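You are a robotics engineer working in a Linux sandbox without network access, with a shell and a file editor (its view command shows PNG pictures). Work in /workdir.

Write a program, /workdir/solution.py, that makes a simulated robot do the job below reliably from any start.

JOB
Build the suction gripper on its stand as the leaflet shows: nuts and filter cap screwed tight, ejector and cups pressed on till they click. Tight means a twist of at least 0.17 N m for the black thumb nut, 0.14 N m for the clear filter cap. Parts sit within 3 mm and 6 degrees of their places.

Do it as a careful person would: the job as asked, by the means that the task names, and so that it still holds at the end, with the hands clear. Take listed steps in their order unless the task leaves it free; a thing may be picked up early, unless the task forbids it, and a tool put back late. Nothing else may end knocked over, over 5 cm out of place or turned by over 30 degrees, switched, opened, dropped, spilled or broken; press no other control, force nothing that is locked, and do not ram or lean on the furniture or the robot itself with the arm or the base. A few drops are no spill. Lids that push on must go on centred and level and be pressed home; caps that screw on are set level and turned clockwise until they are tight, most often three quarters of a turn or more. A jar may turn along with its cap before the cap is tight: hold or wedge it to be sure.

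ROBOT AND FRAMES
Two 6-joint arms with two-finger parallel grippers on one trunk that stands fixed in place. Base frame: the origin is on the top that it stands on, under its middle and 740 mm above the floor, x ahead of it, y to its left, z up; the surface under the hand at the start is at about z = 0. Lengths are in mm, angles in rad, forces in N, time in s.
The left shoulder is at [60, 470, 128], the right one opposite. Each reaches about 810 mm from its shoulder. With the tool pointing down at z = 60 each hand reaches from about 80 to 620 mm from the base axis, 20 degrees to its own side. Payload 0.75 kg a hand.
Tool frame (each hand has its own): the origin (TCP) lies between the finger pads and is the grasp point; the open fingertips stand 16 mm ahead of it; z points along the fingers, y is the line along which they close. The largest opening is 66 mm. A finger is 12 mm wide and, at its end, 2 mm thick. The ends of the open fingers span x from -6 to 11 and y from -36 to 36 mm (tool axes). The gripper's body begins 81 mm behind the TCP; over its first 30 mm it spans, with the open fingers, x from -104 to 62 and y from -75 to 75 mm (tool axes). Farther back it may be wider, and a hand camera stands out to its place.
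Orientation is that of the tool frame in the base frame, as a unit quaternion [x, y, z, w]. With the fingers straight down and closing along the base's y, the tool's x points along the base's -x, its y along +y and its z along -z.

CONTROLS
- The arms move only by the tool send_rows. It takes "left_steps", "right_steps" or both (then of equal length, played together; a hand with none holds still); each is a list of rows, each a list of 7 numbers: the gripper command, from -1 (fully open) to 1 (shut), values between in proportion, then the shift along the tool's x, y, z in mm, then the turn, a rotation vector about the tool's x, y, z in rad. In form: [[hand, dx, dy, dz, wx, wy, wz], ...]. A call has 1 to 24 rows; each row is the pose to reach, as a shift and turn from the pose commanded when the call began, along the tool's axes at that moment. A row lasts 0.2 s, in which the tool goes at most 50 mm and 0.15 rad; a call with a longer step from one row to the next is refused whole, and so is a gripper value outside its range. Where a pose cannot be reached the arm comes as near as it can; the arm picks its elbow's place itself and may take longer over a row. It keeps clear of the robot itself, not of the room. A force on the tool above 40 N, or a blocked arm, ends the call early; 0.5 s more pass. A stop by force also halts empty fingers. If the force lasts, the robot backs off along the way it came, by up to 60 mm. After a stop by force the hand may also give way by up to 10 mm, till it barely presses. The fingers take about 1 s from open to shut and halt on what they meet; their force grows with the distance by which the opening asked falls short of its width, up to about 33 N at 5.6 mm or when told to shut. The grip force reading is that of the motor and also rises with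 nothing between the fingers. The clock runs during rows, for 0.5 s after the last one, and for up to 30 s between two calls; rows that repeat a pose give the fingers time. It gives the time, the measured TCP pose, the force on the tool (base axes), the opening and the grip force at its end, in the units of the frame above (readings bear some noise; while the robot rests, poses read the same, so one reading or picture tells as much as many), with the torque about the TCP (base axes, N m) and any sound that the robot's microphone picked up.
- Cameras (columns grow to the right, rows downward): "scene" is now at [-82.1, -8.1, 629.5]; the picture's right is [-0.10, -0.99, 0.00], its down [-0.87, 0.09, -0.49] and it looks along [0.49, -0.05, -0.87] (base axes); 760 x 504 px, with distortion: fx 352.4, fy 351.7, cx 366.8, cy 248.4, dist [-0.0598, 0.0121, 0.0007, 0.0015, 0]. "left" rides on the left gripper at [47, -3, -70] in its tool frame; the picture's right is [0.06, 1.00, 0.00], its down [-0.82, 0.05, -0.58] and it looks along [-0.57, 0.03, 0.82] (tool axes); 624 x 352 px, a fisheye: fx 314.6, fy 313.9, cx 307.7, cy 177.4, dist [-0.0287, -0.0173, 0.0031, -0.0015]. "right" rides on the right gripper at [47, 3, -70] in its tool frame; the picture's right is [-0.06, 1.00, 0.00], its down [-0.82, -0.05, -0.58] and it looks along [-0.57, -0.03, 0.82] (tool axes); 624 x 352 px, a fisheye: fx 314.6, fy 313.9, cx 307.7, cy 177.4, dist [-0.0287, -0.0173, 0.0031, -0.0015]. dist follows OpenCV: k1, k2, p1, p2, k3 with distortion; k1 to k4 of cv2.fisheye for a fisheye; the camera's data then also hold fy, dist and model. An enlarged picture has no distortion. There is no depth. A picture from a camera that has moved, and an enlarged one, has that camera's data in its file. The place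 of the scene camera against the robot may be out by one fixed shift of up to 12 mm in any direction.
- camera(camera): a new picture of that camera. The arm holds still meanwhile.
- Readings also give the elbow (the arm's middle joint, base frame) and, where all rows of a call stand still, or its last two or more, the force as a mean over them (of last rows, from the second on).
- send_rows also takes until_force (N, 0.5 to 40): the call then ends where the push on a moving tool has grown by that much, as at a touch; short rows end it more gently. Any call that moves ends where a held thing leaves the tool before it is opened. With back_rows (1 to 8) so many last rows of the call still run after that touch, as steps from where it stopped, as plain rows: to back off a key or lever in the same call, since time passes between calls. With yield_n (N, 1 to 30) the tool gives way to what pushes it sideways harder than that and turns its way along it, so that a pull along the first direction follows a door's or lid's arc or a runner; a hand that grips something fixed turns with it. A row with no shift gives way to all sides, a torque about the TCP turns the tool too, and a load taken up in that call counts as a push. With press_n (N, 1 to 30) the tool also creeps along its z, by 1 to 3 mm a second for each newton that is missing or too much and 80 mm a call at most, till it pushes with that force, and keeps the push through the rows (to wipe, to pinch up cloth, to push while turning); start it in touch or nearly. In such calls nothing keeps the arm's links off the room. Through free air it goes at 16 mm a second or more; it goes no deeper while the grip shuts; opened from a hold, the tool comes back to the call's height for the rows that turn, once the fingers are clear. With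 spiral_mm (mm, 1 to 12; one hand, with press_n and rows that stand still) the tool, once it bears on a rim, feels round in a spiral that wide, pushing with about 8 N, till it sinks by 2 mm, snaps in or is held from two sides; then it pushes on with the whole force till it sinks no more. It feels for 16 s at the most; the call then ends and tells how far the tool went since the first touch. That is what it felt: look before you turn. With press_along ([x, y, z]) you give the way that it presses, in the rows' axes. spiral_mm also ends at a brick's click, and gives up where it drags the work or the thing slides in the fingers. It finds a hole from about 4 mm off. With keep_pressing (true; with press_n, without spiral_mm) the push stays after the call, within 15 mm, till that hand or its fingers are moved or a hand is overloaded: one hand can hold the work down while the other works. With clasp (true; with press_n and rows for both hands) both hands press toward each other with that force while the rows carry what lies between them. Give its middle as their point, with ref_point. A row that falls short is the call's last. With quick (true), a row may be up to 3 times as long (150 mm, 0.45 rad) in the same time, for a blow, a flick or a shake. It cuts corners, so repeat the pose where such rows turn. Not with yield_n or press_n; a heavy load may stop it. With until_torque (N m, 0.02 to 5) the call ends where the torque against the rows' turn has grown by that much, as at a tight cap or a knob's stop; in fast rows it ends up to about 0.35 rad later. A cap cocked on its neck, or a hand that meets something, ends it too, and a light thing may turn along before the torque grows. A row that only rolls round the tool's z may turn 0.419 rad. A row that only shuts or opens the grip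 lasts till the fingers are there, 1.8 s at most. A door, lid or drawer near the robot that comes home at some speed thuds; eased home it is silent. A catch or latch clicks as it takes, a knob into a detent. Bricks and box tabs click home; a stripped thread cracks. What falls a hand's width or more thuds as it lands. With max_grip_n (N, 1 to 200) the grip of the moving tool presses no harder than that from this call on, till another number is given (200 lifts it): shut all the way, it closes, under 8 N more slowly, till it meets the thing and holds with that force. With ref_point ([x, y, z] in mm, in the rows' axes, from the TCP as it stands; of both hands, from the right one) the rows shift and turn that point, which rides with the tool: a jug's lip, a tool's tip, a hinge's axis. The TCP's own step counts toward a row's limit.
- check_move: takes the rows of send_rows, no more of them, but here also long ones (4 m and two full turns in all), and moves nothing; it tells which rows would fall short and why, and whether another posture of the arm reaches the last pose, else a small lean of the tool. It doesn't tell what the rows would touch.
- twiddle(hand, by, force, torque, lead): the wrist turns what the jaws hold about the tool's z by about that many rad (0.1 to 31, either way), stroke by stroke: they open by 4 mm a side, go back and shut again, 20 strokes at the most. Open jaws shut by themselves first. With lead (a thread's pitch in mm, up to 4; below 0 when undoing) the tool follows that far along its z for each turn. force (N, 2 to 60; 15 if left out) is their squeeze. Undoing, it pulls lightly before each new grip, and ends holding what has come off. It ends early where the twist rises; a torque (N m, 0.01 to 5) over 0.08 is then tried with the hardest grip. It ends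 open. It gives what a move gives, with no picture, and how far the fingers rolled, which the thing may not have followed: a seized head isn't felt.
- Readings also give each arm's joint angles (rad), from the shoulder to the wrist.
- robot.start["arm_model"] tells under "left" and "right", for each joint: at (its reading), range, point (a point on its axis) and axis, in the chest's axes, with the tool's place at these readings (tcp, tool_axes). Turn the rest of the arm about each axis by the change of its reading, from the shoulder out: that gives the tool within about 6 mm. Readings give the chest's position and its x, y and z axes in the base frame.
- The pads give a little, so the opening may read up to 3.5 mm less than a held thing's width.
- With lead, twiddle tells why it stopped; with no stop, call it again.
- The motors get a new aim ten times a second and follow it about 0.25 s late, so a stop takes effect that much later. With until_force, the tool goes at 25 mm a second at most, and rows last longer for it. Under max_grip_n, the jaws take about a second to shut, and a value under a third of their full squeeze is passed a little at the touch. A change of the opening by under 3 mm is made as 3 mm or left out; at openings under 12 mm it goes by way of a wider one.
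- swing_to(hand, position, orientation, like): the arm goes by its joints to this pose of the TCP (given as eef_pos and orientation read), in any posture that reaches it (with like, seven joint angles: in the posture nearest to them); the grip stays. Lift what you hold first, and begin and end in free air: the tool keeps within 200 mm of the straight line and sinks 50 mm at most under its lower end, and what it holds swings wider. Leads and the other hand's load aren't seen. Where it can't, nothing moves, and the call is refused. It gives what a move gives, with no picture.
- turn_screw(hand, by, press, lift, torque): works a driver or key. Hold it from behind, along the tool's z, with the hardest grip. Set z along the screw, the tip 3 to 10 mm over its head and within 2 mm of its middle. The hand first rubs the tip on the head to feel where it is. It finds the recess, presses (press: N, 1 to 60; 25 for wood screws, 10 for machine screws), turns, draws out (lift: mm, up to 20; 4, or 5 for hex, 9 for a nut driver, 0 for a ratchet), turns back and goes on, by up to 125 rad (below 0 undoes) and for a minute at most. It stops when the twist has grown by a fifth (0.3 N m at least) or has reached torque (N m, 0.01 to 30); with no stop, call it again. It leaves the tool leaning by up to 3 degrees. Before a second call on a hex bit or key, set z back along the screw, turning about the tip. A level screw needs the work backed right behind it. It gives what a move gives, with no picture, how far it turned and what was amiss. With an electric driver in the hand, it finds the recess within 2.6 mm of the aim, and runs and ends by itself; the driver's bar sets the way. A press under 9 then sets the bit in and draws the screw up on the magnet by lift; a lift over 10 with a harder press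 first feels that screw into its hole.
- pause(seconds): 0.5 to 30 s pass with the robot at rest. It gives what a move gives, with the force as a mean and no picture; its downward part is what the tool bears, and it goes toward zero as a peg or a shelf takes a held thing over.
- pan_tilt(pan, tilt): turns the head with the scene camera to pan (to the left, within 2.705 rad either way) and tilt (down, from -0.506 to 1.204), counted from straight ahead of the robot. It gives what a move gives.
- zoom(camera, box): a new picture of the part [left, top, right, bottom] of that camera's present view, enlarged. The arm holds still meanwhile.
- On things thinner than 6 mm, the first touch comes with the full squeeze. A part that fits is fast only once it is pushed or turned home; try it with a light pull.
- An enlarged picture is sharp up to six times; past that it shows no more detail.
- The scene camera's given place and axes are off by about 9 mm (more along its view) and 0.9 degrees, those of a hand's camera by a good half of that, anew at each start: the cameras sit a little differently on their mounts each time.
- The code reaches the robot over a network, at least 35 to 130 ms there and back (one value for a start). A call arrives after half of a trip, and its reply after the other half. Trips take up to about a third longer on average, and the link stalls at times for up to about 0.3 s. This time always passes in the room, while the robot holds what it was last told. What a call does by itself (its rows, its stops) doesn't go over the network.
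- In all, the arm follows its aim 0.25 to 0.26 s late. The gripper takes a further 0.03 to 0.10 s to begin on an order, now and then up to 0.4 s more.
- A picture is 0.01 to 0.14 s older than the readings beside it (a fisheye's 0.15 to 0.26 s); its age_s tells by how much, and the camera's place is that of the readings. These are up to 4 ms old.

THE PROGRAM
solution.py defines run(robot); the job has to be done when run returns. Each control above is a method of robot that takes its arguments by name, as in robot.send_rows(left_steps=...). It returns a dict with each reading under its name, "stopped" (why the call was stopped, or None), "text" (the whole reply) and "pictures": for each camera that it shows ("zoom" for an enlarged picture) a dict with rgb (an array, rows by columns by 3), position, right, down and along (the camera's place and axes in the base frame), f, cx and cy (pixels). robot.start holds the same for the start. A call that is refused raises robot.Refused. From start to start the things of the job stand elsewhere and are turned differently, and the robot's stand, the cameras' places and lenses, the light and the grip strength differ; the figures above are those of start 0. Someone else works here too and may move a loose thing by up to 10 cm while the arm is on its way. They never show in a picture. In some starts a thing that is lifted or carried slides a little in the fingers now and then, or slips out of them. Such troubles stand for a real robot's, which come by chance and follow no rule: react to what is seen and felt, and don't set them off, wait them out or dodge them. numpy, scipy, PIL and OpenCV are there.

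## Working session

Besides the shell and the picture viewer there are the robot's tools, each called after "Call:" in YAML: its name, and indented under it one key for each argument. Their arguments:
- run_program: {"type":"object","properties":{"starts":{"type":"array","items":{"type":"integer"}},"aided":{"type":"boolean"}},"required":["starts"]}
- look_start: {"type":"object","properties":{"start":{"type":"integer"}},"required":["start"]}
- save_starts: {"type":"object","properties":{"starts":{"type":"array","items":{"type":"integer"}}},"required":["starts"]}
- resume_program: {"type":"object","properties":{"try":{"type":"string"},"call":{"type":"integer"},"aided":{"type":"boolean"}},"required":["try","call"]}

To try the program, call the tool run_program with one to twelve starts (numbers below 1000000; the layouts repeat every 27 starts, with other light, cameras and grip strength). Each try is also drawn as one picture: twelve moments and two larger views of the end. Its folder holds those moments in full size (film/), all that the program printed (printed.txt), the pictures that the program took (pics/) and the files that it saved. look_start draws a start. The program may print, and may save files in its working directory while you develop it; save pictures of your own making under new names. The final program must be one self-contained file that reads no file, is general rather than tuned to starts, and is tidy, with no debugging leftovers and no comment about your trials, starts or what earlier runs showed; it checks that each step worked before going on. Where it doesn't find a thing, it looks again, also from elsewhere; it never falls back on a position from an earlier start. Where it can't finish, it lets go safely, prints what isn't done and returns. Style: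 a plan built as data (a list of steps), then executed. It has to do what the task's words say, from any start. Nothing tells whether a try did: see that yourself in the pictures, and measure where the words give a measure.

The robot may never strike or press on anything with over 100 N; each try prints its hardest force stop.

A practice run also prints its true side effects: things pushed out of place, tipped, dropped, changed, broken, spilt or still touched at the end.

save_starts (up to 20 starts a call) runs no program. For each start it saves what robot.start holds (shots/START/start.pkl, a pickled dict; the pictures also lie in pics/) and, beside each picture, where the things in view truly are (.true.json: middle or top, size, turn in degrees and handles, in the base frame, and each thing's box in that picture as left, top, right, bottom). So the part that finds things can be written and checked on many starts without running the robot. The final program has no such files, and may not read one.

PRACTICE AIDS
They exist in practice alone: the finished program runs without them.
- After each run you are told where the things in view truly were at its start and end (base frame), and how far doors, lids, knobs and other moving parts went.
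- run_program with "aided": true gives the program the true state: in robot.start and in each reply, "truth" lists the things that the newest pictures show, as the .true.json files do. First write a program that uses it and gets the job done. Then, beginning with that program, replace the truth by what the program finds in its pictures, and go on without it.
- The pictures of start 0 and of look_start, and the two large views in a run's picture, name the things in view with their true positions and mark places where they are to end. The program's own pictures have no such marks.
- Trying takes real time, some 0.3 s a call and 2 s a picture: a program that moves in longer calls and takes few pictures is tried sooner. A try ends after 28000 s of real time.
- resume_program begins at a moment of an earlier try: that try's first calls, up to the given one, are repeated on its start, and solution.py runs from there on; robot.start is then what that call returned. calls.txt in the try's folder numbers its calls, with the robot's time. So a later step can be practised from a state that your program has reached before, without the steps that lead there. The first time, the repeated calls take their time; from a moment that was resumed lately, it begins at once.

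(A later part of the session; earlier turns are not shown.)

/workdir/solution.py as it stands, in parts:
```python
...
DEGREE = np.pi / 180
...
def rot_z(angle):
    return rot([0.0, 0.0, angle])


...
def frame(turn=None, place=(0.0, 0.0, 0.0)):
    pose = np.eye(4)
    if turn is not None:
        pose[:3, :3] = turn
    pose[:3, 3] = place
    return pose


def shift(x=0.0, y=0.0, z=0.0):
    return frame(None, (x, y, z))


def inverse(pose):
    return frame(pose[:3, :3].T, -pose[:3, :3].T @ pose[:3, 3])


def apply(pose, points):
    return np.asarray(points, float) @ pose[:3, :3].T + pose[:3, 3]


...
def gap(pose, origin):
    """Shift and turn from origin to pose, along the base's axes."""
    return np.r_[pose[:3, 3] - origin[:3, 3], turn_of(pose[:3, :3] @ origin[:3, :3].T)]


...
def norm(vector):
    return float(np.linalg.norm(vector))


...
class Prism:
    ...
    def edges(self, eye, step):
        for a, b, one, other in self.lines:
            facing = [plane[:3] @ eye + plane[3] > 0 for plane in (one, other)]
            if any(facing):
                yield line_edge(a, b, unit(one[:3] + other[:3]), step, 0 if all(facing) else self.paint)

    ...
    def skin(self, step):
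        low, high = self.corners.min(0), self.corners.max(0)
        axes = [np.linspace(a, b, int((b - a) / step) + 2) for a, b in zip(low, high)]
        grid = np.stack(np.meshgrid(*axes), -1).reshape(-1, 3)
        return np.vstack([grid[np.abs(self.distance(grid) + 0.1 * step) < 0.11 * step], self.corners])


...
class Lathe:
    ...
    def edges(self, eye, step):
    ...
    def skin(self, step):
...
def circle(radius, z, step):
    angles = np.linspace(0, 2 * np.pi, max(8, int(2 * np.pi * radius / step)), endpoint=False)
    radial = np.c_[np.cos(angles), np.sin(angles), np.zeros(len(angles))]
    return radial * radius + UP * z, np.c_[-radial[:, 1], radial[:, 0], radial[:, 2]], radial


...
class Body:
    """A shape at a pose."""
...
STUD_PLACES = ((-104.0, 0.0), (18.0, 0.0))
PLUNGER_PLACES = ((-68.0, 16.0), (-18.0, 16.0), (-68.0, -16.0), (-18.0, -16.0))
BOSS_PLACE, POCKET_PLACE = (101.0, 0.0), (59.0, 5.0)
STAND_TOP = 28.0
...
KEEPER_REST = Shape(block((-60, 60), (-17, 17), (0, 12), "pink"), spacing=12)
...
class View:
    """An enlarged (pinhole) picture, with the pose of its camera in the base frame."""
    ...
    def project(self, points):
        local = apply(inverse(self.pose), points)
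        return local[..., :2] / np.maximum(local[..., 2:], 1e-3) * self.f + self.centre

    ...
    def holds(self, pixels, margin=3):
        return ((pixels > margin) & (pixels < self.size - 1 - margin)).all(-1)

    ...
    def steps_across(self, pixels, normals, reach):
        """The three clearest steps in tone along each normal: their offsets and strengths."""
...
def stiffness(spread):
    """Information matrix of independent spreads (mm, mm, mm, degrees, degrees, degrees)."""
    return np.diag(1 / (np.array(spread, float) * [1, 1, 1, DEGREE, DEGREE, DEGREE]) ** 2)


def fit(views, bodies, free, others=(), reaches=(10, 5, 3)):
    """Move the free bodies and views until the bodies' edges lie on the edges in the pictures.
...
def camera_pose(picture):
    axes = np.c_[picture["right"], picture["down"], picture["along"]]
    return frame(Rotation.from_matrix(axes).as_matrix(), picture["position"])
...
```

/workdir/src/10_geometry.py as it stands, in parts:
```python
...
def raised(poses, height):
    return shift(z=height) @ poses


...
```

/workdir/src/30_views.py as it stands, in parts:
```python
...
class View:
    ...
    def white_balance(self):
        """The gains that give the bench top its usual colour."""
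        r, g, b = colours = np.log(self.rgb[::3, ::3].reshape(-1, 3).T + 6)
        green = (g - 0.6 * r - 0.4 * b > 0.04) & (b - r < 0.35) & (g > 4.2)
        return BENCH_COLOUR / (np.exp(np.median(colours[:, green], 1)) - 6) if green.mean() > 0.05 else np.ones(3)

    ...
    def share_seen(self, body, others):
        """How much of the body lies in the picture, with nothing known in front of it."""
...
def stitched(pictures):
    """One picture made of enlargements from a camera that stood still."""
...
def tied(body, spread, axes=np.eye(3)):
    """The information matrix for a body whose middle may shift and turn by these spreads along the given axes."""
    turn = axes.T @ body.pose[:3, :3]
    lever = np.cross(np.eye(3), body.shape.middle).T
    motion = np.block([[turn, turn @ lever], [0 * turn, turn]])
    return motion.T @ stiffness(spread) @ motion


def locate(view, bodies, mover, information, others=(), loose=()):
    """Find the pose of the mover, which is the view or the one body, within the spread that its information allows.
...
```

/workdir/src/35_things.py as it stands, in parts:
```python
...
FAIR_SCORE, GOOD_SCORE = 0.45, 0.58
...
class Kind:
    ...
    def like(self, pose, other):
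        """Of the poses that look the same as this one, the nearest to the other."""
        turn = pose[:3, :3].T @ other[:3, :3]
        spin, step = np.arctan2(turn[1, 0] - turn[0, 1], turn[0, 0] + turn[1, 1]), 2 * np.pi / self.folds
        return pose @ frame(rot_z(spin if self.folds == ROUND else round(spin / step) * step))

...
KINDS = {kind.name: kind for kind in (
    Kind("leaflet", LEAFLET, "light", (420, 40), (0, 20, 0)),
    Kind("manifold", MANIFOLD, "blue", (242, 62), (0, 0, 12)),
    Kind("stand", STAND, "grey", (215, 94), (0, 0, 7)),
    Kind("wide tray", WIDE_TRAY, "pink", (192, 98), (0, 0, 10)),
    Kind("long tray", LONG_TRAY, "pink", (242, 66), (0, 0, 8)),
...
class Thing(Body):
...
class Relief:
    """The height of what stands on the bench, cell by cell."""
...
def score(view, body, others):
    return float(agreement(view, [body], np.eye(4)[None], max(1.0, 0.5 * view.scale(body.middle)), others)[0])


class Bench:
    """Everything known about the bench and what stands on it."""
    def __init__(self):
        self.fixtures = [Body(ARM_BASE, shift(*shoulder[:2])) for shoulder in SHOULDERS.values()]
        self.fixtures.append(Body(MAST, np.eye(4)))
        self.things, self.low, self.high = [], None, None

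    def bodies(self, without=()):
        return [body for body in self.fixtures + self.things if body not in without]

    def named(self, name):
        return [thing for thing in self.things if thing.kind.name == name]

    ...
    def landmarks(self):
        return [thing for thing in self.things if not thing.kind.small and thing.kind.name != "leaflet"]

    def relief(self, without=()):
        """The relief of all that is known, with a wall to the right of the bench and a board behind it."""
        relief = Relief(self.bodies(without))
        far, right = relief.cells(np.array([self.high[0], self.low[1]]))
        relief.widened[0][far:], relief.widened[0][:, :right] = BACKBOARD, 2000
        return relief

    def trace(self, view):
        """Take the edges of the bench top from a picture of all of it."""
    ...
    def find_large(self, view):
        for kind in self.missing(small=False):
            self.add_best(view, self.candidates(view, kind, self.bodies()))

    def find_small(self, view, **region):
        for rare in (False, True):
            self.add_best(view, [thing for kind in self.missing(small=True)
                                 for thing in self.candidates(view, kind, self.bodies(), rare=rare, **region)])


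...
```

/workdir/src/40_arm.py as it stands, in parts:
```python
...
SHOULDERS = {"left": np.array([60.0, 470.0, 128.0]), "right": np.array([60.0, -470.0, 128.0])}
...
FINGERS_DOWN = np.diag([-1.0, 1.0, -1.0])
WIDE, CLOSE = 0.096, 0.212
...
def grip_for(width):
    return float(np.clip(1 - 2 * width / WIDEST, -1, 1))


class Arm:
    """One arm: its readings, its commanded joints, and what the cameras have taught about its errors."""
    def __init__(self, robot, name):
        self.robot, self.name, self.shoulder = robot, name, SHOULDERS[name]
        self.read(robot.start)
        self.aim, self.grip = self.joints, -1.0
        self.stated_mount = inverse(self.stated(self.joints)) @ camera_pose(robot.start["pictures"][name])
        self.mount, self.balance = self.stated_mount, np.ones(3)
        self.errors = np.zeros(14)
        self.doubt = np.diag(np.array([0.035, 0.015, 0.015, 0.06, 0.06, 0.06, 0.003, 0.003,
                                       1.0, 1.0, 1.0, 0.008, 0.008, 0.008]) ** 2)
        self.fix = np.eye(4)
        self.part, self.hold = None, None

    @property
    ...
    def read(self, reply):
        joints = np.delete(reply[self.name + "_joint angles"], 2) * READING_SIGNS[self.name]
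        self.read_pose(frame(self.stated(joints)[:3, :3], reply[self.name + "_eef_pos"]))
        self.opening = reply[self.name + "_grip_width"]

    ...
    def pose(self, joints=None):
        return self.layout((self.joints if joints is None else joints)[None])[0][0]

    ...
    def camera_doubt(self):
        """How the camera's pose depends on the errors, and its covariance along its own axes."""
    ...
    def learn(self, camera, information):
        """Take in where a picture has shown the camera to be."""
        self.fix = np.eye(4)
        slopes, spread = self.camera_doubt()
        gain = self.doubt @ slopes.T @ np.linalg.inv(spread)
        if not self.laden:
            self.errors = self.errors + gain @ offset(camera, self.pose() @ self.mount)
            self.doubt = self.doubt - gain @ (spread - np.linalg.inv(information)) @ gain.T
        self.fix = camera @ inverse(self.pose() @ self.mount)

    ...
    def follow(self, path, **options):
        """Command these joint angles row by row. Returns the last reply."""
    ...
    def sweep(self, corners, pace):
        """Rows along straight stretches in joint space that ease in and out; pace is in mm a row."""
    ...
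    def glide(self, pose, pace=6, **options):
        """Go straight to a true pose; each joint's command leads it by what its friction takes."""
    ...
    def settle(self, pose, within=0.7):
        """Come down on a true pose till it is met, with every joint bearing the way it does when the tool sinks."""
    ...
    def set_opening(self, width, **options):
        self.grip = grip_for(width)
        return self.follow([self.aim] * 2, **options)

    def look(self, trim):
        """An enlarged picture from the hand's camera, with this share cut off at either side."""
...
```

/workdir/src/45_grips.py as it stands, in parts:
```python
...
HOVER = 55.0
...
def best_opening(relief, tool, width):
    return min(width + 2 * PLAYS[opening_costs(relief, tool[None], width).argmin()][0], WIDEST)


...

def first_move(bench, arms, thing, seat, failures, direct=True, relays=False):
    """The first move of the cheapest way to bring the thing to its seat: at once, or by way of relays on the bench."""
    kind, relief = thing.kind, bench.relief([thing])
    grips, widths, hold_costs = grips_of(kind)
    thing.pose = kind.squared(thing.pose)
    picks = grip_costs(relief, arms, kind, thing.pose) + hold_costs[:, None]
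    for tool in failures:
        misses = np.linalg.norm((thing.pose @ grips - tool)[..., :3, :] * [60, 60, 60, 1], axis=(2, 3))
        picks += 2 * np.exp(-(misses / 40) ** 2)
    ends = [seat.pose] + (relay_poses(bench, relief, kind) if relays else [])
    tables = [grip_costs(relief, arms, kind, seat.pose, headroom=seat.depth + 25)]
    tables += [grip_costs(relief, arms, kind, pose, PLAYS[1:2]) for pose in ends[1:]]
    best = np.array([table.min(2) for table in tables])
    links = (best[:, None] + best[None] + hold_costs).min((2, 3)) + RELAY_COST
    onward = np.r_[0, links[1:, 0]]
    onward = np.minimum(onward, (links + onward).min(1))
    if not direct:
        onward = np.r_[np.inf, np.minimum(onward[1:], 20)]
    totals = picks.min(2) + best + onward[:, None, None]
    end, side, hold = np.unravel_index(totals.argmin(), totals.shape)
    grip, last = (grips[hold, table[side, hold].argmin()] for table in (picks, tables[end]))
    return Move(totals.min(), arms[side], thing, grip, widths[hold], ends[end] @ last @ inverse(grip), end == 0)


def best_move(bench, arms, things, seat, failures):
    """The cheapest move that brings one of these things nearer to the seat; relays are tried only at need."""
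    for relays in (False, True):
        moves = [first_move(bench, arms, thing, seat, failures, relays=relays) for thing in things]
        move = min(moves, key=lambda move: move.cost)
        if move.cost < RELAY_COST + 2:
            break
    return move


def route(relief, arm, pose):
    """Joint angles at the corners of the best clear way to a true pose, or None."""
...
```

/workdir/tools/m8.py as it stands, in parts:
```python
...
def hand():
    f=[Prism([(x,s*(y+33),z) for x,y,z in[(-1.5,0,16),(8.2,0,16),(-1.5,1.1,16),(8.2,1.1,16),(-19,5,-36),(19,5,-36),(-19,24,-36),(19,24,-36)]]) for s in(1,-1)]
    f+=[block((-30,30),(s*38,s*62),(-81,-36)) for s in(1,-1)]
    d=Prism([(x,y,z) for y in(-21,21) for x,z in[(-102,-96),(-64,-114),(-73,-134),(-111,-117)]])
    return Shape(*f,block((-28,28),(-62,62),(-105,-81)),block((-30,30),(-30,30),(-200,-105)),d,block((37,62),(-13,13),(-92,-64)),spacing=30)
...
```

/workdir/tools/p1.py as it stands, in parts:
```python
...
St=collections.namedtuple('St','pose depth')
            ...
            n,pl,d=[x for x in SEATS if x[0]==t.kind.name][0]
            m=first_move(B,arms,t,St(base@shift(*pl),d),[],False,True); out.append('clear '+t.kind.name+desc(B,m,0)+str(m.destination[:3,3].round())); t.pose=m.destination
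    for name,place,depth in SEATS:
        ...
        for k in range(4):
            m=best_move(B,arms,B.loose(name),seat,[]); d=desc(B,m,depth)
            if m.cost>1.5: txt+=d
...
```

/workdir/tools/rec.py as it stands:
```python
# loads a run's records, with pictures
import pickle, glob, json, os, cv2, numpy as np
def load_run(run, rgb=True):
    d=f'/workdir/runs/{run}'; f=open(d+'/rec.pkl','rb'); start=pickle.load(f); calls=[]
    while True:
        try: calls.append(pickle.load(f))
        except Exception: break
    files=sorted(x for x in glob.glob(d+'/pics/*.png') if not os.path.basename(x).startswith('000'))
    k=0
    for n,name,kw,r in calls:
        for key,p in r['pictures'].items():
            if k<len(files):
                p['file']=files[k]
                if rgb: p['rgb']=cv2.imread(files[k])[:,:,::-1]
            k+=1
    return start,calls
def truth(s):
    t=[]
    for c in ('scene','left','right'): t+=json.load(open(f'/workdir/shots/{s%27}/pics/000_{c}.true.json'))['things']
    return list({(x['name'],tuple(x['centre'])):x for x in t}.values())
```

```bash
cd /workdir; python3 - <<'E'
p='src/45_grips.py'; s=open(p).read()
s=s.replace('def first_move(bench, arms, thing, seat, failures, direct=True, relays=False):','def first_move(bench, arms, thing, seat, depth, failures, direct=True, relays=False):')
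s=s.replace('ends = [seat.pose] + (','ends = [seat] + (').replace('kind, seat.pose, headroom=seat.depth + 25)]','kind, seat, headroom=depth + 25)]')
s=s.replace('def best_move(bench, arms, things, seat, failures):','def best_move(bench, arms, things, seat, depth, failures):').replace('thing, seat, failures, relays=relays)','thing, seat, depth, failures, relays=relays)')
open(p,'w').write(s)
p='tools/p1.py'; s=open(p).read()
s=s.replace('St(base@shift(*pl),d),[]','base@shift(*pl),d,[]').replace('B.loose(name),seat,[])','B.loose(name),seat.pose,depth,[])'); open(p,'w').write(s)

p='src/40_arm.py'; s=open(p).read()
s=s.replace('''        self.fix = np.eye(4)
        self.part, self.hold = None, None
''','''        self.fix, self.taught_at = np.eye(4), np.zeros(6)
        self.part, self.hold = None, None
''')
s=s.replace('''        if not self.laden:
            self.errors''','''        if not self.laden and np.abs(self.joints - self.taught_at).max() > 0.2:
            self.taught_at = self.joints
            self.errors''')
open(p,'w').write(s)
E
cat > src/50_cell.py <<'E'
# ---------------------------------------------------------------- looking and handling

HEAD_TILT = 1.15
PARKS = {"left": (380, 430, 250), "right": (380, -400, 250)}
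VANTAGES = {"left": ((250, 250, 130, 0), (250, 120, 140, -60), (250, 60, 140, -120)),
            "right": ((250, -300, 130, 0), (250, -120, 140, 60), (230, -60, 130, 120))}


class Trouble(Exception):
    """Something didn't go as expected."""


class Cell:
    """The robot at its bench: what it knows, and the skills that the steps are made of."""

    def __init__(self, robot):
        self.robot, self.bench = robot, Bench()
        self.arms = [Arm(robot, name) for name in SHOULDERS]
        self.head, self.failures = None, []

    def travel(self, arm, pose):
        """Bring the tool to a true pose by a clear way; the other arm makes room first."""
        for other in self.arms:
            if other is not arm and norm(other.pose()[:3, 3] - PARKS[other.name]) > 60 and self.head is not None:
                self.park(other)
        self.move(arm, pose)

    def move(self, arm, pose):
        if norm(gap(pose, arm.pose()) * [1, 1, 1, 100, 100, 100]) > 120:
            arm.fix = np.eye(4)
        cost, corners = route(self.bench.relief([arm.part]), arm, pose)
        rows = arm.sweep(corners, 28 if arm.part else 40)
        reply = arm.follow([*rows, rows[-1]])
        note('  move', arm.name, 'cost', cost, len(rows), pose[:3, 3].round(), deg6(gap(arm.pose(), pose)))  #DEV
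        if reply["stopped"] or norm(arm.pose()[:3, 3] - pose[:3, 3]) > 30:
            raise Trouble(f"the {arm.name} arm fell short: {reply['stopped']}")

    def park(self, arm):
        self.move(arm, frame(FINGERS_DOWN, PARKS[arm.name]))

    def head_picture(self):
        """The whole bench, stitched from enlargements of the head camera's view."""
        lens = self.robot.start["pictures"]["scene"]
        size = np.array(lens["rgb"].shape[1::-1])
        tile = np.round(0.68 * lens["f"] * size / size[0])
        pictures = []
        for middle in itertools.product((-0.53, 0.05, 0.62), (-0.31, -0.02, 0.26)):
            corner = np.clip(np.round([lens["cx"], lens["cy"]] + lens["f"] * np.array(middle) - tile / 2), 0, size - tile)
            box = np.r_[corner, corner + tile].astype(int).tolist()
            pictures.append(self.robot.zoom(camera="scene", box=box)["pictures"]["zoom"])
        return stitched(pictures)

    def survey(self):
        """Park the arms and bring the map of the bench up to date with the head camera."""
        bench = self.bench
        for arm in self.arms:
            if norm(arm.pose()[:3, 3] - PARKS[arm.name]) > 30:
                self.park(arm)
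        if self.head is None:
            self.robot.pan_tilt(pan=0.0, tilt=HEAD_TILT)
            view = self.first_sight(self.head_picture())
        else:
            view = View(self.head_picture(), *self.head)
        bench.things = [thing for thing in bench.things if thing.fitted or score(view, thing, bench.bodies()) > GOOD_SCORE
                        or view.share_seen(thing, bench.bodies()) < 0.4]
        bench.find_large(view)
        bench.find_small(view)
        note('survey', [(t.kind.name, round(t.score, 2), t.middle.round().tolist()) for t in bench.things if not t.fitted])  #DEV
        show(view, bench.bodies(), 'survey')  #DEV
        return view

    def first_sight(self, picture):
        """Find where the head camera truly is, from the arms' bases and the large things on the bench."""
        bench, bases = self.bench, self.bench.fixtures[:2]
        balance = View(picture, np.eye(4)).white_balance()
        view = View(picture, camera_pose(picture), balance)
        locate(view, bases, view, stiffness((11, 11, 14, 0.7, 0.7, 0.7)))
        bench.trace(view)
        bench.find_large(view)
        for reaches in ((6, 4, 2), (4, 2)):
            free = {body: tied(body, (20, 20, 0.05, 0.02, 0.02, 3)) for body in bench.landmarks()}
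            fit([view], bench.landmarks() + bases, free | {view: stiffness((12, 12, 12, 1, 1, 1))}, reaches=reaches)
        bench.trace(view)
        bench.fixtures += [Body(KEEPER_REST, raised(keeper.pose, -keeper.kind.lift)) for keeper in bench.named("keeper")]
        for stand in bench.named("stand"):
            stand.fitted = True
        self.head = view.pose, balance
        return view

    def calibrate(self, arm):
        """Learn the arm's errors from pictures of the bench taken in several postures."""
        arm.grip, mounted, sightings = -1.0, False, 0
        for x, y, z, yaw in VANTAGES[arm.name]:
            self.travel(arm, frame(rot_z(yaw * DEGREE) @ FINGERS_DOWN, (x, y, z)))
            mounted = mounted or arm.calibrate()
            sightings += mounted and self.localise(arm, arm.look(WIDE))
        if sightings < 2:
            raise Trouble(f"the {arm.name} hand's camera couldn't be placed")

    def localise(self, arm, view, anchors=()):
        """Correct the arm's pose by the large things in the picture, above all by the anchors."""
        others, fingers, guess = self.bench.bodies([arm.part]), view.riders, view.pose
        if arm.part:
            view.riders = [*fingers, Body(arm.part.shape, inverse(arm.mount) @ arm.hold)]
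        loose = [body for body in self.bench.landmarks() if body in others and body not in anchors
                 and view.holds(view.project(apply(body.pose, body.shape.dots)), -60).mean() > 0.1]
        result = 0.0
        if loose or anchors:
            information = np.linalg.inv(arm.camera_doubt()[1])
            result, information = locate(view, [*anchors, *loose], view, information, others, loose)
        note('  localise', result, [b.kind.name[:6] for b in (*anchors, *loose)], deg6(gap(view.pose @ inverse(arm.mount), guess @ inverse(arm.mount))))  #DEV
        if result > FAIR_SCORE:
            arm.learn(view.pose, information)
        view.pose, view.riders = arm.pose() @ arm.mount, fingers
        return result > FAIR_SCORE

    def refind(self, view, thing, spreads, axes=np.eye(3)):
        """Fit a thing that is about where it is thought to be, trying ever wider spreads. Returns if it is there."""
        others, start, tries = self.bench.bodies(), thing.pose, []
        for spread in spreads:
            thing.pose = start
            result, _ = locate(view, [thing], thing, tied(thing, spread, axes), others)
            tries.append((result - 0.04 * len(tries), thing.pose))
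            if result > GOOD_SCORE:
                break
        thing.score, pose = max(tries, key=lambda entry: entry[0])
        thing.pose = thing.kind.like(pose, start) if thing.score > FAIR_SCORE else start
        note('  refind', thing.kind.name, [round(t[0], 2) for t in tries], np.r_[thing.middle - apply(start, thing.shape.middle), deg6(gap(thing.pose, start))[3:]])  #DEV
        show(view, [b for b in others if b is thing or norm(b.middle - thing.middle) < 200], thing.kind.name)  #DEV
        return thing.score > FAIR_SCORE

    def spot(self, view, thing):
        turn = 140 / thing.shape.radius
        if not self.refind(view, thing, ((2.5, 2.5, 0.8, turn / 8, turn / 8, turn), (7, 7, 6, turn, turn, 2 * turn))):
            raise Trouble(f"the {thing.kind.name} isn't where it was")

    def measure(self, arm, view):
        """Find how the part sits in the fingers."""
        part, turn = arm.part, 100 / arm.part.shape.radius
        part.pose = arm.pose() @ arm.hold
        spreads = ((2, 0.7, 2, turn / 3, turn, turn / 3), (5, 1, 6, turn, 5 * turn, turn))
        if not self.refind(view, part, spreads, arm.pose()[:3, :3]):
            raise Trouble(f"the {part.kind.name} isn't seen in the fingers")
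        arm.hold = inverse(arm.pose()) @ part.pose

    def pick(self, move):
        """Take the thing as planned. Returns False, with nothing taken, if it lies otherwise than was thought."""
        arm, thing = move.arm, move.thing
        planned = thing.pose @ move.grip
        arm.grip = grip_for(best_opening(self.bench.relief([thing]), planned, move.width))
        self.travel(arm, raised(planned, HOVER))
        view = arm.look(WIDE)
        self.localise(arm, view)
        self.spot(view, thing)
        if norm(gap(thing.pose @ move.grip, planned) * [1, 1, 1, 30, 30, 30]) > 6:
            return False
        height = min(thing.skin[:, 2].max() - planned[2, 3] + 22, 40)
        for _ in range(3):
            arm.settle(raised(thing.pose @ move.grip, height), within=1.0)
            self.spot(arm.look(CLOSE), thing)
            if norm(gap(thing.pose @ move.grip, arm.pose())[:2]) < 1.5:
                break
        arm.glide(thing.pose @ move.grip)
        note('  at grip', deg6(gap(arm.pose(), thing.pose @ move.grip)))  #DEV
        show(arm.look(CLOSE), [thing], 'open')  #DEV
        reply = arm.set_opening(0)
        note('  shut', arm.opening, reply[arm.name + '_grip_force'], deg6(gap(arm.pose(), thing.pose @ move.grip)))  #DEV
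        if not move.width - 6 < arm.opening < move.width + 4:
            self.failures.append(planned)
            raise Trouble(f"the fingers closed to {arm.opening} mm on the {thing.kind.name}")
        arm.part, arm.hold = thing, inverse(arm.pose()) @ thing.pose
        arm.hold[1, 3] -= apply(arm.hold, move.grip[:3, 3])[1]
        show(arm.look(CLOSE), [thing], 'shut')  #DEV
        arm.glide(raised(arm.pose(), HOVER), 12)
        self.measure(arm, arm.look(CLOSE))
        return True

    def let_go(self, arm, rise):
        """Open the fingers as far as there is room, and rise."""
        part, arm.part = arm.part, None
        part.pose = arm.pose() @ arm.hold
        arm.set_opening(best_opening(self.bench.relief([part]), arm.pose(), arm.opening + 1.5))
        arm.glide(raised(arm.pose(), rise), 10)

    def set_down(self, arm, destination):
        """Put the held part on the bench at this pose, and see how it has come to rest."""
        part = arm.part
        self.travel(arm, raised(destination @ inverse(arm.hold), 40))
        view = arm.look(WIDE)
        self.localise(arm, view)
        self.measure(arm, view)
        tool = part.kind.like(destination, part.pose) @ inverse(arm.hold)
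        arm.settle(raised(tool, 12), within=2.0)
        arm.glide(raised(tool, -1.0), 4)
        self.let_go(arm, HOVER)
        part.pose = frame(destination[:3, :3], np.r_[part.pose[:2, 3], destination[2, 3]])
        self.spot(arm.look(CLOSE), part)

    def line_up(self, arm, seat, anchors, height):
        """Bring the held part straight over its seat. Returns the tool's pose with the part home."""
        part = arm.part
        for attempt in range(5):
            view = arm.look(CLOSE if attempt else WIDE)
            if part.kind.small:
                self.localise(arm, view, anchors)
            self.measure(arm, view)
            home = part.kind.like(seat, part.pose)
            miss = gap(part.pose, home)
            note('  line up', deg6(miss))  #DEV
            if attempt and norm(miss[:2]) < 0.6 + 0.1 * attempt and norm(miss[3:]) * part.shape.radius < 1 + 0.3 * attempt:
                break
            arm.settle(raised(home @ inverse(arm.hold), height))
        return home @ inverse(arm.hold)
E
cat > src/60_plan.py <<'E'
# ---------------------------------------------------------------- the steps

# A seat: the part, its place in the manifold's frame, and how far it sinks from its first touch to that place.
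Seat = collections.namedtuple("Seat", "part place depth")
ATTEMPTS = 8


class Builder(Cell):
    """The steps of the leaflet."""

    def __init__(self, robot):
        super().__init__(robot)
        self.seated = {}

    def base(self):
        """The thing that the next part goes on."""
        return next((thing for thing in self.bench.named("manifold") if thing.fitted), self.bench.named("stand")[0])

    def pose_of(self, seat):
        base = self.base()
        return base.pose @ shift(*seat.place) @ shift(z=STAND_TOP * (base.kind.name == "stand"))

    def prepare(self):
        self.survey()
        for arm in reversed(self.arms):
            self.calibrate(arm)

    def clear_stand(self, seats):
        """Set aside the small parts that lie where the assembly will cover them."""
        for _ in range(2 * ATTEMPTS):
            back = inverse(self.base().pose)
            near = [thing for thing in self.bench.things if thing.kind.small
                    and (np.abs(apply(back, thing.skin)[:, :2]) < (135, 60)).all(1).any()]
            if not near:
                return
            moves = [first_move(self.bench, self.arms, thing, self.pose_of(seat), seat.depth, self.failures, False, True)
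                     for thing in near for seat in [next(seat for seat in seats if seat.part == thing.kind.name)]]
            move = min(moves, key=lambda move: move.cost)
            if self.pick(move):
                self.set_down(move.arm, move.destination)

    def put(self, seat):
        """Bring a part to its seat, by way of the bench if it has to be turned or passed to the other hand."""
        for _ in range(ATTEMPTS):
            things = self.bench.loose(seat.part)
            move = best_move(self.bench, self.arms, things, self.pose_of(seat), seat.depth, self.failures)
            note(' plan', move.arm.name, move.cost, move.thing.middle.round(), 'final' if move.final else move.destination[:3, 3].round(), 'w', move.width, 'tilts', [round(np.degrees(np.arccos(-(p @ move.grip)[2, 2].clip(-1, 1)))) for p in (move.thing.pose, move.destination)])  #DEV
            if not self.pick(move):
                continue
            if move.final:
                return self.insert(move.arm, seat, move.destination)
            self.set_down(move.arm, move.destination)

    def insert(self, arm, seat, planned):
        part, base = arm.part, self.base()
        tool = planned @ inverse(arm.hold)
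        if not part.kind.small:
            self.travel(arm, shift(-75, 35, seat.depth + 45) @ tool)
            self.localise(arm, arm.look(WIDE), [base])
        self.travel(arm, raised(tool, seat.depth + 25))
        tool = self.line_up(arm, self.pose_of(seat), [base], seat.depth + 5)
        for height in (seat.depth - 5, -2):
            reply = arm.glide(raised(tool, height), 3)
            note('  sunk', height, deg6(gap(arm.pose(), tool)), reply[arm.name + '_wrist_force'], reply['text'][-200:] if 'sound' in reply['text'] else '')  #DEV
            show(arm.look(CLOSE), [part, base], 'sunk')  #DEV
        self.let_go(arm, HOVER)
        view = arm.look(WIDE)
        self.localise(arm, view, [base])
        part.pose = home = part.kind.like(self.pose_of(seat), part.pose)
        self.spot(view, part)
        note('  seated', deg6(gap(part.pose, home)))  #DEV
        part.fitted, self.seated[seat] = True, part


MANIFOLD_SEAT = Seat("manifold", (0, 0, 0), 15)
PLUNGER_SEATS = [Seat("plunger", (x, y, 8), 12) for x, y in PLUNGER_PLACES]
KEEPER_SEAT = Seat("keeper", (-43, 0, 23), 40)
NUT_SEATS = [Seat("nut", (x, y, 31), 15) for x, y in STUD_PLACES]
FILTER_SEAT = Seat("filter", (*BOSS_PLACE, 28), 12)
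CAP_SEAT = Seat("cap", (*BOSS_PLACE, 20), 30)
EJECTOR_SEAT = Seat("ejector", (59, 0, 12), 8)
CUP_SEATS = [Seat("cup", (x, y, 54), 9) for x, y in sorted(PLUNGER_PLACES)]

PLAN = [
    ("prepare",),
    ("clear_stand", [PLUNGER_SEATS[0], NUT_SEATS[0], FILTER_SEAT, CAP_SEAT, EJECTOR_SEAT, CUP_SEATS[0]]),
    ("put", MANIFOLD_SEAT),
    *[("put", seat) for seat in PLUNGER_SEATS],
    ("put", KEEPER_SEAT),
]


def run(robot):
    builder = Builder(robot)
    first = resume(builder)  #DEV
    for number, (action, *arguments) in enumerate(PLAN):
        if number < first: continue  #DEV
        checkpoint(builder, number); note('STEP', number, action, *arguments[:1])  #DEV
        getattr(builder, action)(*arguments)
E
python3 - <<'E'
p='/workdir/src/35_things.py'; s=open(p).read()
s=s.replace("self.things, self.low, self.high = [], None, None","self.things, self.low, self.high = [], Relief.CORNER, np.array([800.0, 750.0])")
open(p,'w').write(s)
E
cat > src/dev.py <<'E'
# ---- development harness
import pickle as _pickle, time as _time, traceback as _tb, os as _os, json as _json
cv2.setNumThreads(1)
np.set_printoptions(linewidth=220, suppress=True, precision=1)
class Recorder:
    def __init__(s, robot):
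        s._r = robot; s.start = robot.start; s.Refused = robot.Refused; s.n = 0; s.t = 0; s.truth = None
        s._f = open('rec.pkl', 'wb'); _pickle.dump(robot.start, s._f)
    def __getattr__(s, name):
        def call(**kw):
            s.n += 1
            r = getattr(s._r, name)(**kw); s.t = r.get('time', s.t)
            d = dict(r); d['pictures'] = {k: {a: b for a, b in v.items() if a != 'rgb'} for k, v in r['pictures'].items()}
            _pickle.dump((s.n, name, kw, d), s._f); s._f.flush()
            if r.get('stopped'): note('STOPPED', name, r['stopped'])
            extra = [l for l in r['text'].split('\n') if l and not l.startswith(('time', 'left_', 'right_', 'chest', 'head', 'left joints', 'right joints'))]
            if extra and name not in ('zoom', 'camera'): note('TEXT', name, ' / '.join(extra)[:600])
            return r
        return call
_DEV = {}
def note(*a):
    if 'log' not in _DEV: _DEV['log'] = open('log.txt', 'w')
    R = _DEV.get('robot')
    print('[%d %.0fs c%.0f]' % (R.n, R.t, _time.process_time()) if R else '', *[('%.2f' % x if isinstance(x, (float, np.floating)) else x) for x in a], file=_DEV['log'], flush=True)
def show(view, bodies, tag):
    im = np.clip(view.rgb[:, :, ::-1], 0, 255).astype(np.uint8).copy()
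    for b in bodies:
        P, uv, n, pt = view.edges(b, bodies, 9.0)
        if not len(P): continue
        pl, st = view.steps_across(uv, n, 3); ok = ((np.abs(pl) < 1.2) & (st > 0)).any(1)
        for u, o in zip(uv, ok): cv2.circle(im, tuple((u * 16).astype(int)), 16, (0, 255, 0) if o else (255, 0, 255), -1, cv2.LINE_AA, 4)
    _os.makedirs('dbg', exist_ok=True); n = _DEV['robot'].n
    cv2.putText(im, '%d %s' % (n, tag), (5, 22), 0, 0.7, (0, 255, 255), 2)
    cv2.imwrite('dbg/%04d_%s.jpg' % (n, tag.replace(' ', '_')), im)
    with open('views.pkl', 'ab') as f: _pickle.dump((n, tag, view.pose, [(r.pose) for r in view.riders], [(b.kind.name, b.pose) for b in bodies if isinstance(b, Thing)]), f)
def deg6(g): return np.asarray(g) * [1, 1, 1, 57.3, 57.3, 57.3]
def checkpoint(builder, number):
    B = builder.bench; R = _DEV['robot']
    st = dict(step=number, call=R.n, time=R.t, pictures={k: v for k, v in R.start['pictures'].items()} if number == 0 else None, head=builder.head, low=B.low, high=B.high,
              rests=[b.pose for b in B.fixtures[3:]], things=[(t.kind.name, t.pose, t.fitted, t.score) for t in B.things],
              seated=[(tuple(s)[:2], B.things.index(t)) for s, t in builder.seated.items() if t in B.things],
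              arms=[{k: v for k, v in a.__dict__.items() if k not in ('robot', 'part')} for a in builder.arms])
    if _DEV.get('pictures') and st['pictures'] is None and not _DEV.get('saved'): st['pictures'] = _DEV['pictures']
    _DEV['saved'] = True
    with open('states.pkl', 'ab') as f: _pickle.dump(st, f)
def resume(builder):
    if not _RESUME: return 0
    run, step = _RESUME; f = open('/workdir/runs/%s/states.pkl' % run, 'rb'); S = []
    while True:
        try: S.append(_pickle.load(f))
        except EOFError: break
    st = [s for s in S if s['step'] == step][0]; B = builder.bench
    _DEV['robot'].n = st['call']
    builder.head, B.low, B.high = st['head'], st['low'], st['high']
    B.fixtures += [Body(KEEPER_REST, p) for p in st['rests']]
    for n, p, fitted, sc in st['things']:
        t = Thing(KINDS[n], p); t.fitted, t.score = fitted, sc; B.things.append(t)
    seats = [a[1] for a in PLAN if len(a) > 1 and isinstance(a[1], Seat)]
    for (name, place), k in st['seated']:
        builder.seated[min((s for s in seats if s.part == name), key=lambda s: norm(np.subtract(s.place, place)))] = B.things[k]
    for a, d in zip(builder.arms, st['arms']): a.__dict__.update(d)
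    return step
_run = run
def run(robot):
    _DEV['robot'] = R = Recorder(robot)
    if _RESUME:
        _DEV['pictures'] = _pickle.load(open('/workdir/runs/%s/states.pkl' % _RESUME[0], 'rb'))['pictures']
        R.start = _pickle.load(open('/workdir/runs/%s/rec.pkl' % _RESUME[0], 'rb')); R.start['pictures'] = _DEV['pictures']
    try: _run(R)
    except Exception: note(_tb.format_exc()); print(_tb.format_exc()[-600:])
E
cat > build.sh <<'E'
#!/bin/bash
# build.sh [run step]  -> development solution.py
cd /workdir
{ for f in src/[0-9][0-9]_*.py; do cat $f; echo; echo; done; if [ -n "$1" ]; then echo "_RESUME = ('$1', $2)"; else echo "_RESUME = None"; fi; cat src/dev.py; cat ${EXTRA:-/dev/null}; } > solution.py
python3 -c "import ast;ast.parse(open('/workdir/solution.py').read())" && python3 -m pyflakes solution.py 2>/dev/null | head
E
chmod +x build.sh; ./build.sh; wc -l solution.py; python3 -c "exec(open('solution.py').read())"
```

```text
1643 solution.py
```

Call:
run_program:
  starts: [0,3]

```text
start 0: the program ran to its end; ended at 100 s after 74 calls; force stops 0; side effects: none; picture: runs/014_start0/film.png
truly, at the start (base frame, mm): blue manifold middle [228.0, 283.0, 23.0], turned -70.0 degrees; keeper plate middle [372.0, 337.0, 16.0], turned -95.0 degrees; white filter middle [394.0, -463.0, 11.0], turned 176.0 degrees; brass plunger middle [378.0, -38.0, 28.0], turned 132.0 degrees; brass plunger middle [69.0, -18.0, 28.0], turned -166.0 degrees; brass plunger middle [410.0, -103.0, 28.0], turned -139.0 degrees; brass plunger middle [275.0, -398.0, 28.0], turned -137.0 degrees; black thumb nut middle [186.0, -165.0, 8.0], turned 23.0 degrees; black thumb nut middle [204.0, -49.0, 8.0], turned 32.0 degrees; clear filter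 cap middle [470.0, -174.0, 18.0], turned 10.0 degrees; vacuum ejector middle [95.0, -278.0, 9.0], turned -141.0 degrees; red suction cup middle [201.0, -1.0, 10.0], turned 153.0 degrees; red suction cup middle [331.0, -416.0, 10.0], turned 6.0 degrees; red suction cup middle [213.0, -123.0, 10.0], turned -35.0 degrees; red suction cup middle [159.0, -59.0, 10.0], turned -91.0 degrees; keeper rest middle [372.0, 337.0, 6.0], turned -95.0 degrees
truly, at the end (base frame, mm): blue manifold middle [295.0, 29.0, 51.0], turned -90.0 degrees; keeper plate middle [372.0, 337.0, 16.0], turned -95.0 degrees; white filter middle [394.0, -463.0, 11.0], turned 176.0 degrees; brass plunger middle [378.0, -38.0, 28.0], turned 132.0 degrees; brass plunger middle [69.0, -18.0, 28.0], turned -166.0 degrees; brass plunger middle [410.0, -103.0, 28.0], turned -139.0 degrees; brass plunger middle [275.0, -398.0, 28.0], turned -137.0 degrees; black thumb nut middle [186.0, -165.0, 8.0], turned 23.0 degrees; black thumb nut middle [204.0, -49.0, 8.0], turned 32.0 degrees; clear filter cap middle [470.0, -174.0, 18.0], turned 10.0 degrees; vacuum ejector middle [95.0, -278.0, 9.0], turned -141.0 degrees; red suction cup middle [201.0, -1.0, 10.0], turned 153.0 degrees; red suction cup middle [331.0, -416.0, 10.0], turned 6.0 degrees; red suction cup middle [213.0, -123.0, 10.0], turned -35.0 degrees; red suction cup middle [159.0, -59.0, 10.0], turned -91.0 degrees; leaflet middle [559.0, 80.0, 133.0], turned -97.0 degrees
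^^^^^^^^^^^^^^^^^^^^^^^^^^^^^^
  File "solution.py", line 1016, in follow
    reply = self.call("send_rows", **{self.name + "_steps": rows}, **options)
  File "solution.py", line 1006, in call
    reply = getattr(self.robot, control)(**arguments)
  File "solution.py", line 1585, in call
    r = getattr(s._r, name)(**kw); s.t = r.get('time', s.t)
           ~~~~~~~~~~~~^^
Refused: row 1 steps farther than a row can; nothing moved

start 3: the program ran to its end; ended at 227 s after 156 calls; force stops 0; side effects: none; picture: runs/014_start3/film.png
truly, at the start (base frame, mm): blue manifold middle [75.0, 235.0, 23.0], turned -104.0 degrees; keeper plate middle [227.0, 306.0, 16.0], turned -127.0 degrees; white filter middle [330.0, -162.0, 11.0], turned 82.0 degrees; brass plunger middle [95.0, -42.0, 28.0], turned -163.0 degrees; brass plunger middle [395.0, -219.0, 28.0], turned -71.0 degrees; brass plunger middle [46.0, -66.0, 28.0], turned 167.0 degrees; brass plunger middle [297.0, -463.0, 28.0], turned -155.0 degrees; black thumb nut middle [272.0, -187.0, 8.0], turned -147.0 degrees; black thumb nut middle [382.0, -459.0, 8.0], turned 170.0 degrees; clear filter cap middle [348.0, -21.0, 18.0], turned 131.0 degrees; vacuum ejector middle [84.0, -302.0, 9.0], turned -20.0 degrees; red suction cup middle [130.0, -138.0, 10.0], turned 104.0 degrees; red suction cup middle [286.0, -355.0, 10.0], turned -11.0 degrees; red suction cup middle [187.0, -176.0, 10.0], turned 40.0 degrees; red suction cup middle [333.0, -417.0, 24.0], turned 24.0 degrees; leaflet middle [520.0, 101.0, 133.0], turned -88.0 degrees
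truly, at the end (base frame, mm): blue manifold middle [245.0, -21.0, 51.0], turned -90.0 degrees; keeper plate middle [227.0, 306.0, 16.0], turned -127.0 degrees; white filter middle [330.0, -162.0, 11.0], turned 82.0 degrees; brass plunger middle [310.0, -50.0, 7.0], turned 20.0 degrees; brass plunger middle [260.0, 47.0, 64.0], turned -176.0 degrees; brass plunger middle [46.0, -66.0, 28.0], turned 167.0 degrees; brass plunger middle [297.0, -463.0, 28.0], turned -155.0 degrees; black thumb nut middle [272.0, -187.0, 8.0], turned -147.0 degrees; black thumb nut middle [382.0, -459.0, 8.0], turned 170.0 degrees; clear filter cap middle [348.0, -21.0, 18.0], turned 131.0 degrees; vacuum ejector middle [84.0, -302.0, 9.0], turned -20.0 degrees; red suction cup middle [130.0, -138.0, 10.0], turned 104.0 degrees; red suction cup middle [286.0, -355.0, 10.0], turned -11.0 degrees; red suction cup middle [187.0, -176.0, 10.0], turned 40.0 degrees; red suction cup middle [333.0, -417.0, 24.0], turned 24.0 degrees; fittings holder middle [330.0, -310.0, 7.0], turned -90.0 degrees
  File "solution.py", line 1642, in run
    try: _run(R)
         ~~~~^^^
  File "solution.py", line 1570, in run
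    getattr(builder, action)(*arguments)
    ~~~~~~~~~~~~~~~~~~~~~~~~^^^^^^^^^^^^
  File "solution.py", line 1522, in put
    return self.insert(move.arm, seat, move.destination)
           ~~~~~~~~~~~^^^^^^^^^^^^^^^^^^^^^^^^^^^^^^^^^^
  File "solution.py", line 1541, in insert
    self.spot(view, part)
    ~~~~~~~~~^^^^^^^^^^^^
  File "solution.py", line 1391, in spot
    raise Trouble(f"the {thing.kind.name} isn't where it was")
<run_path>.Trouble: the plunger isn't where it was
```

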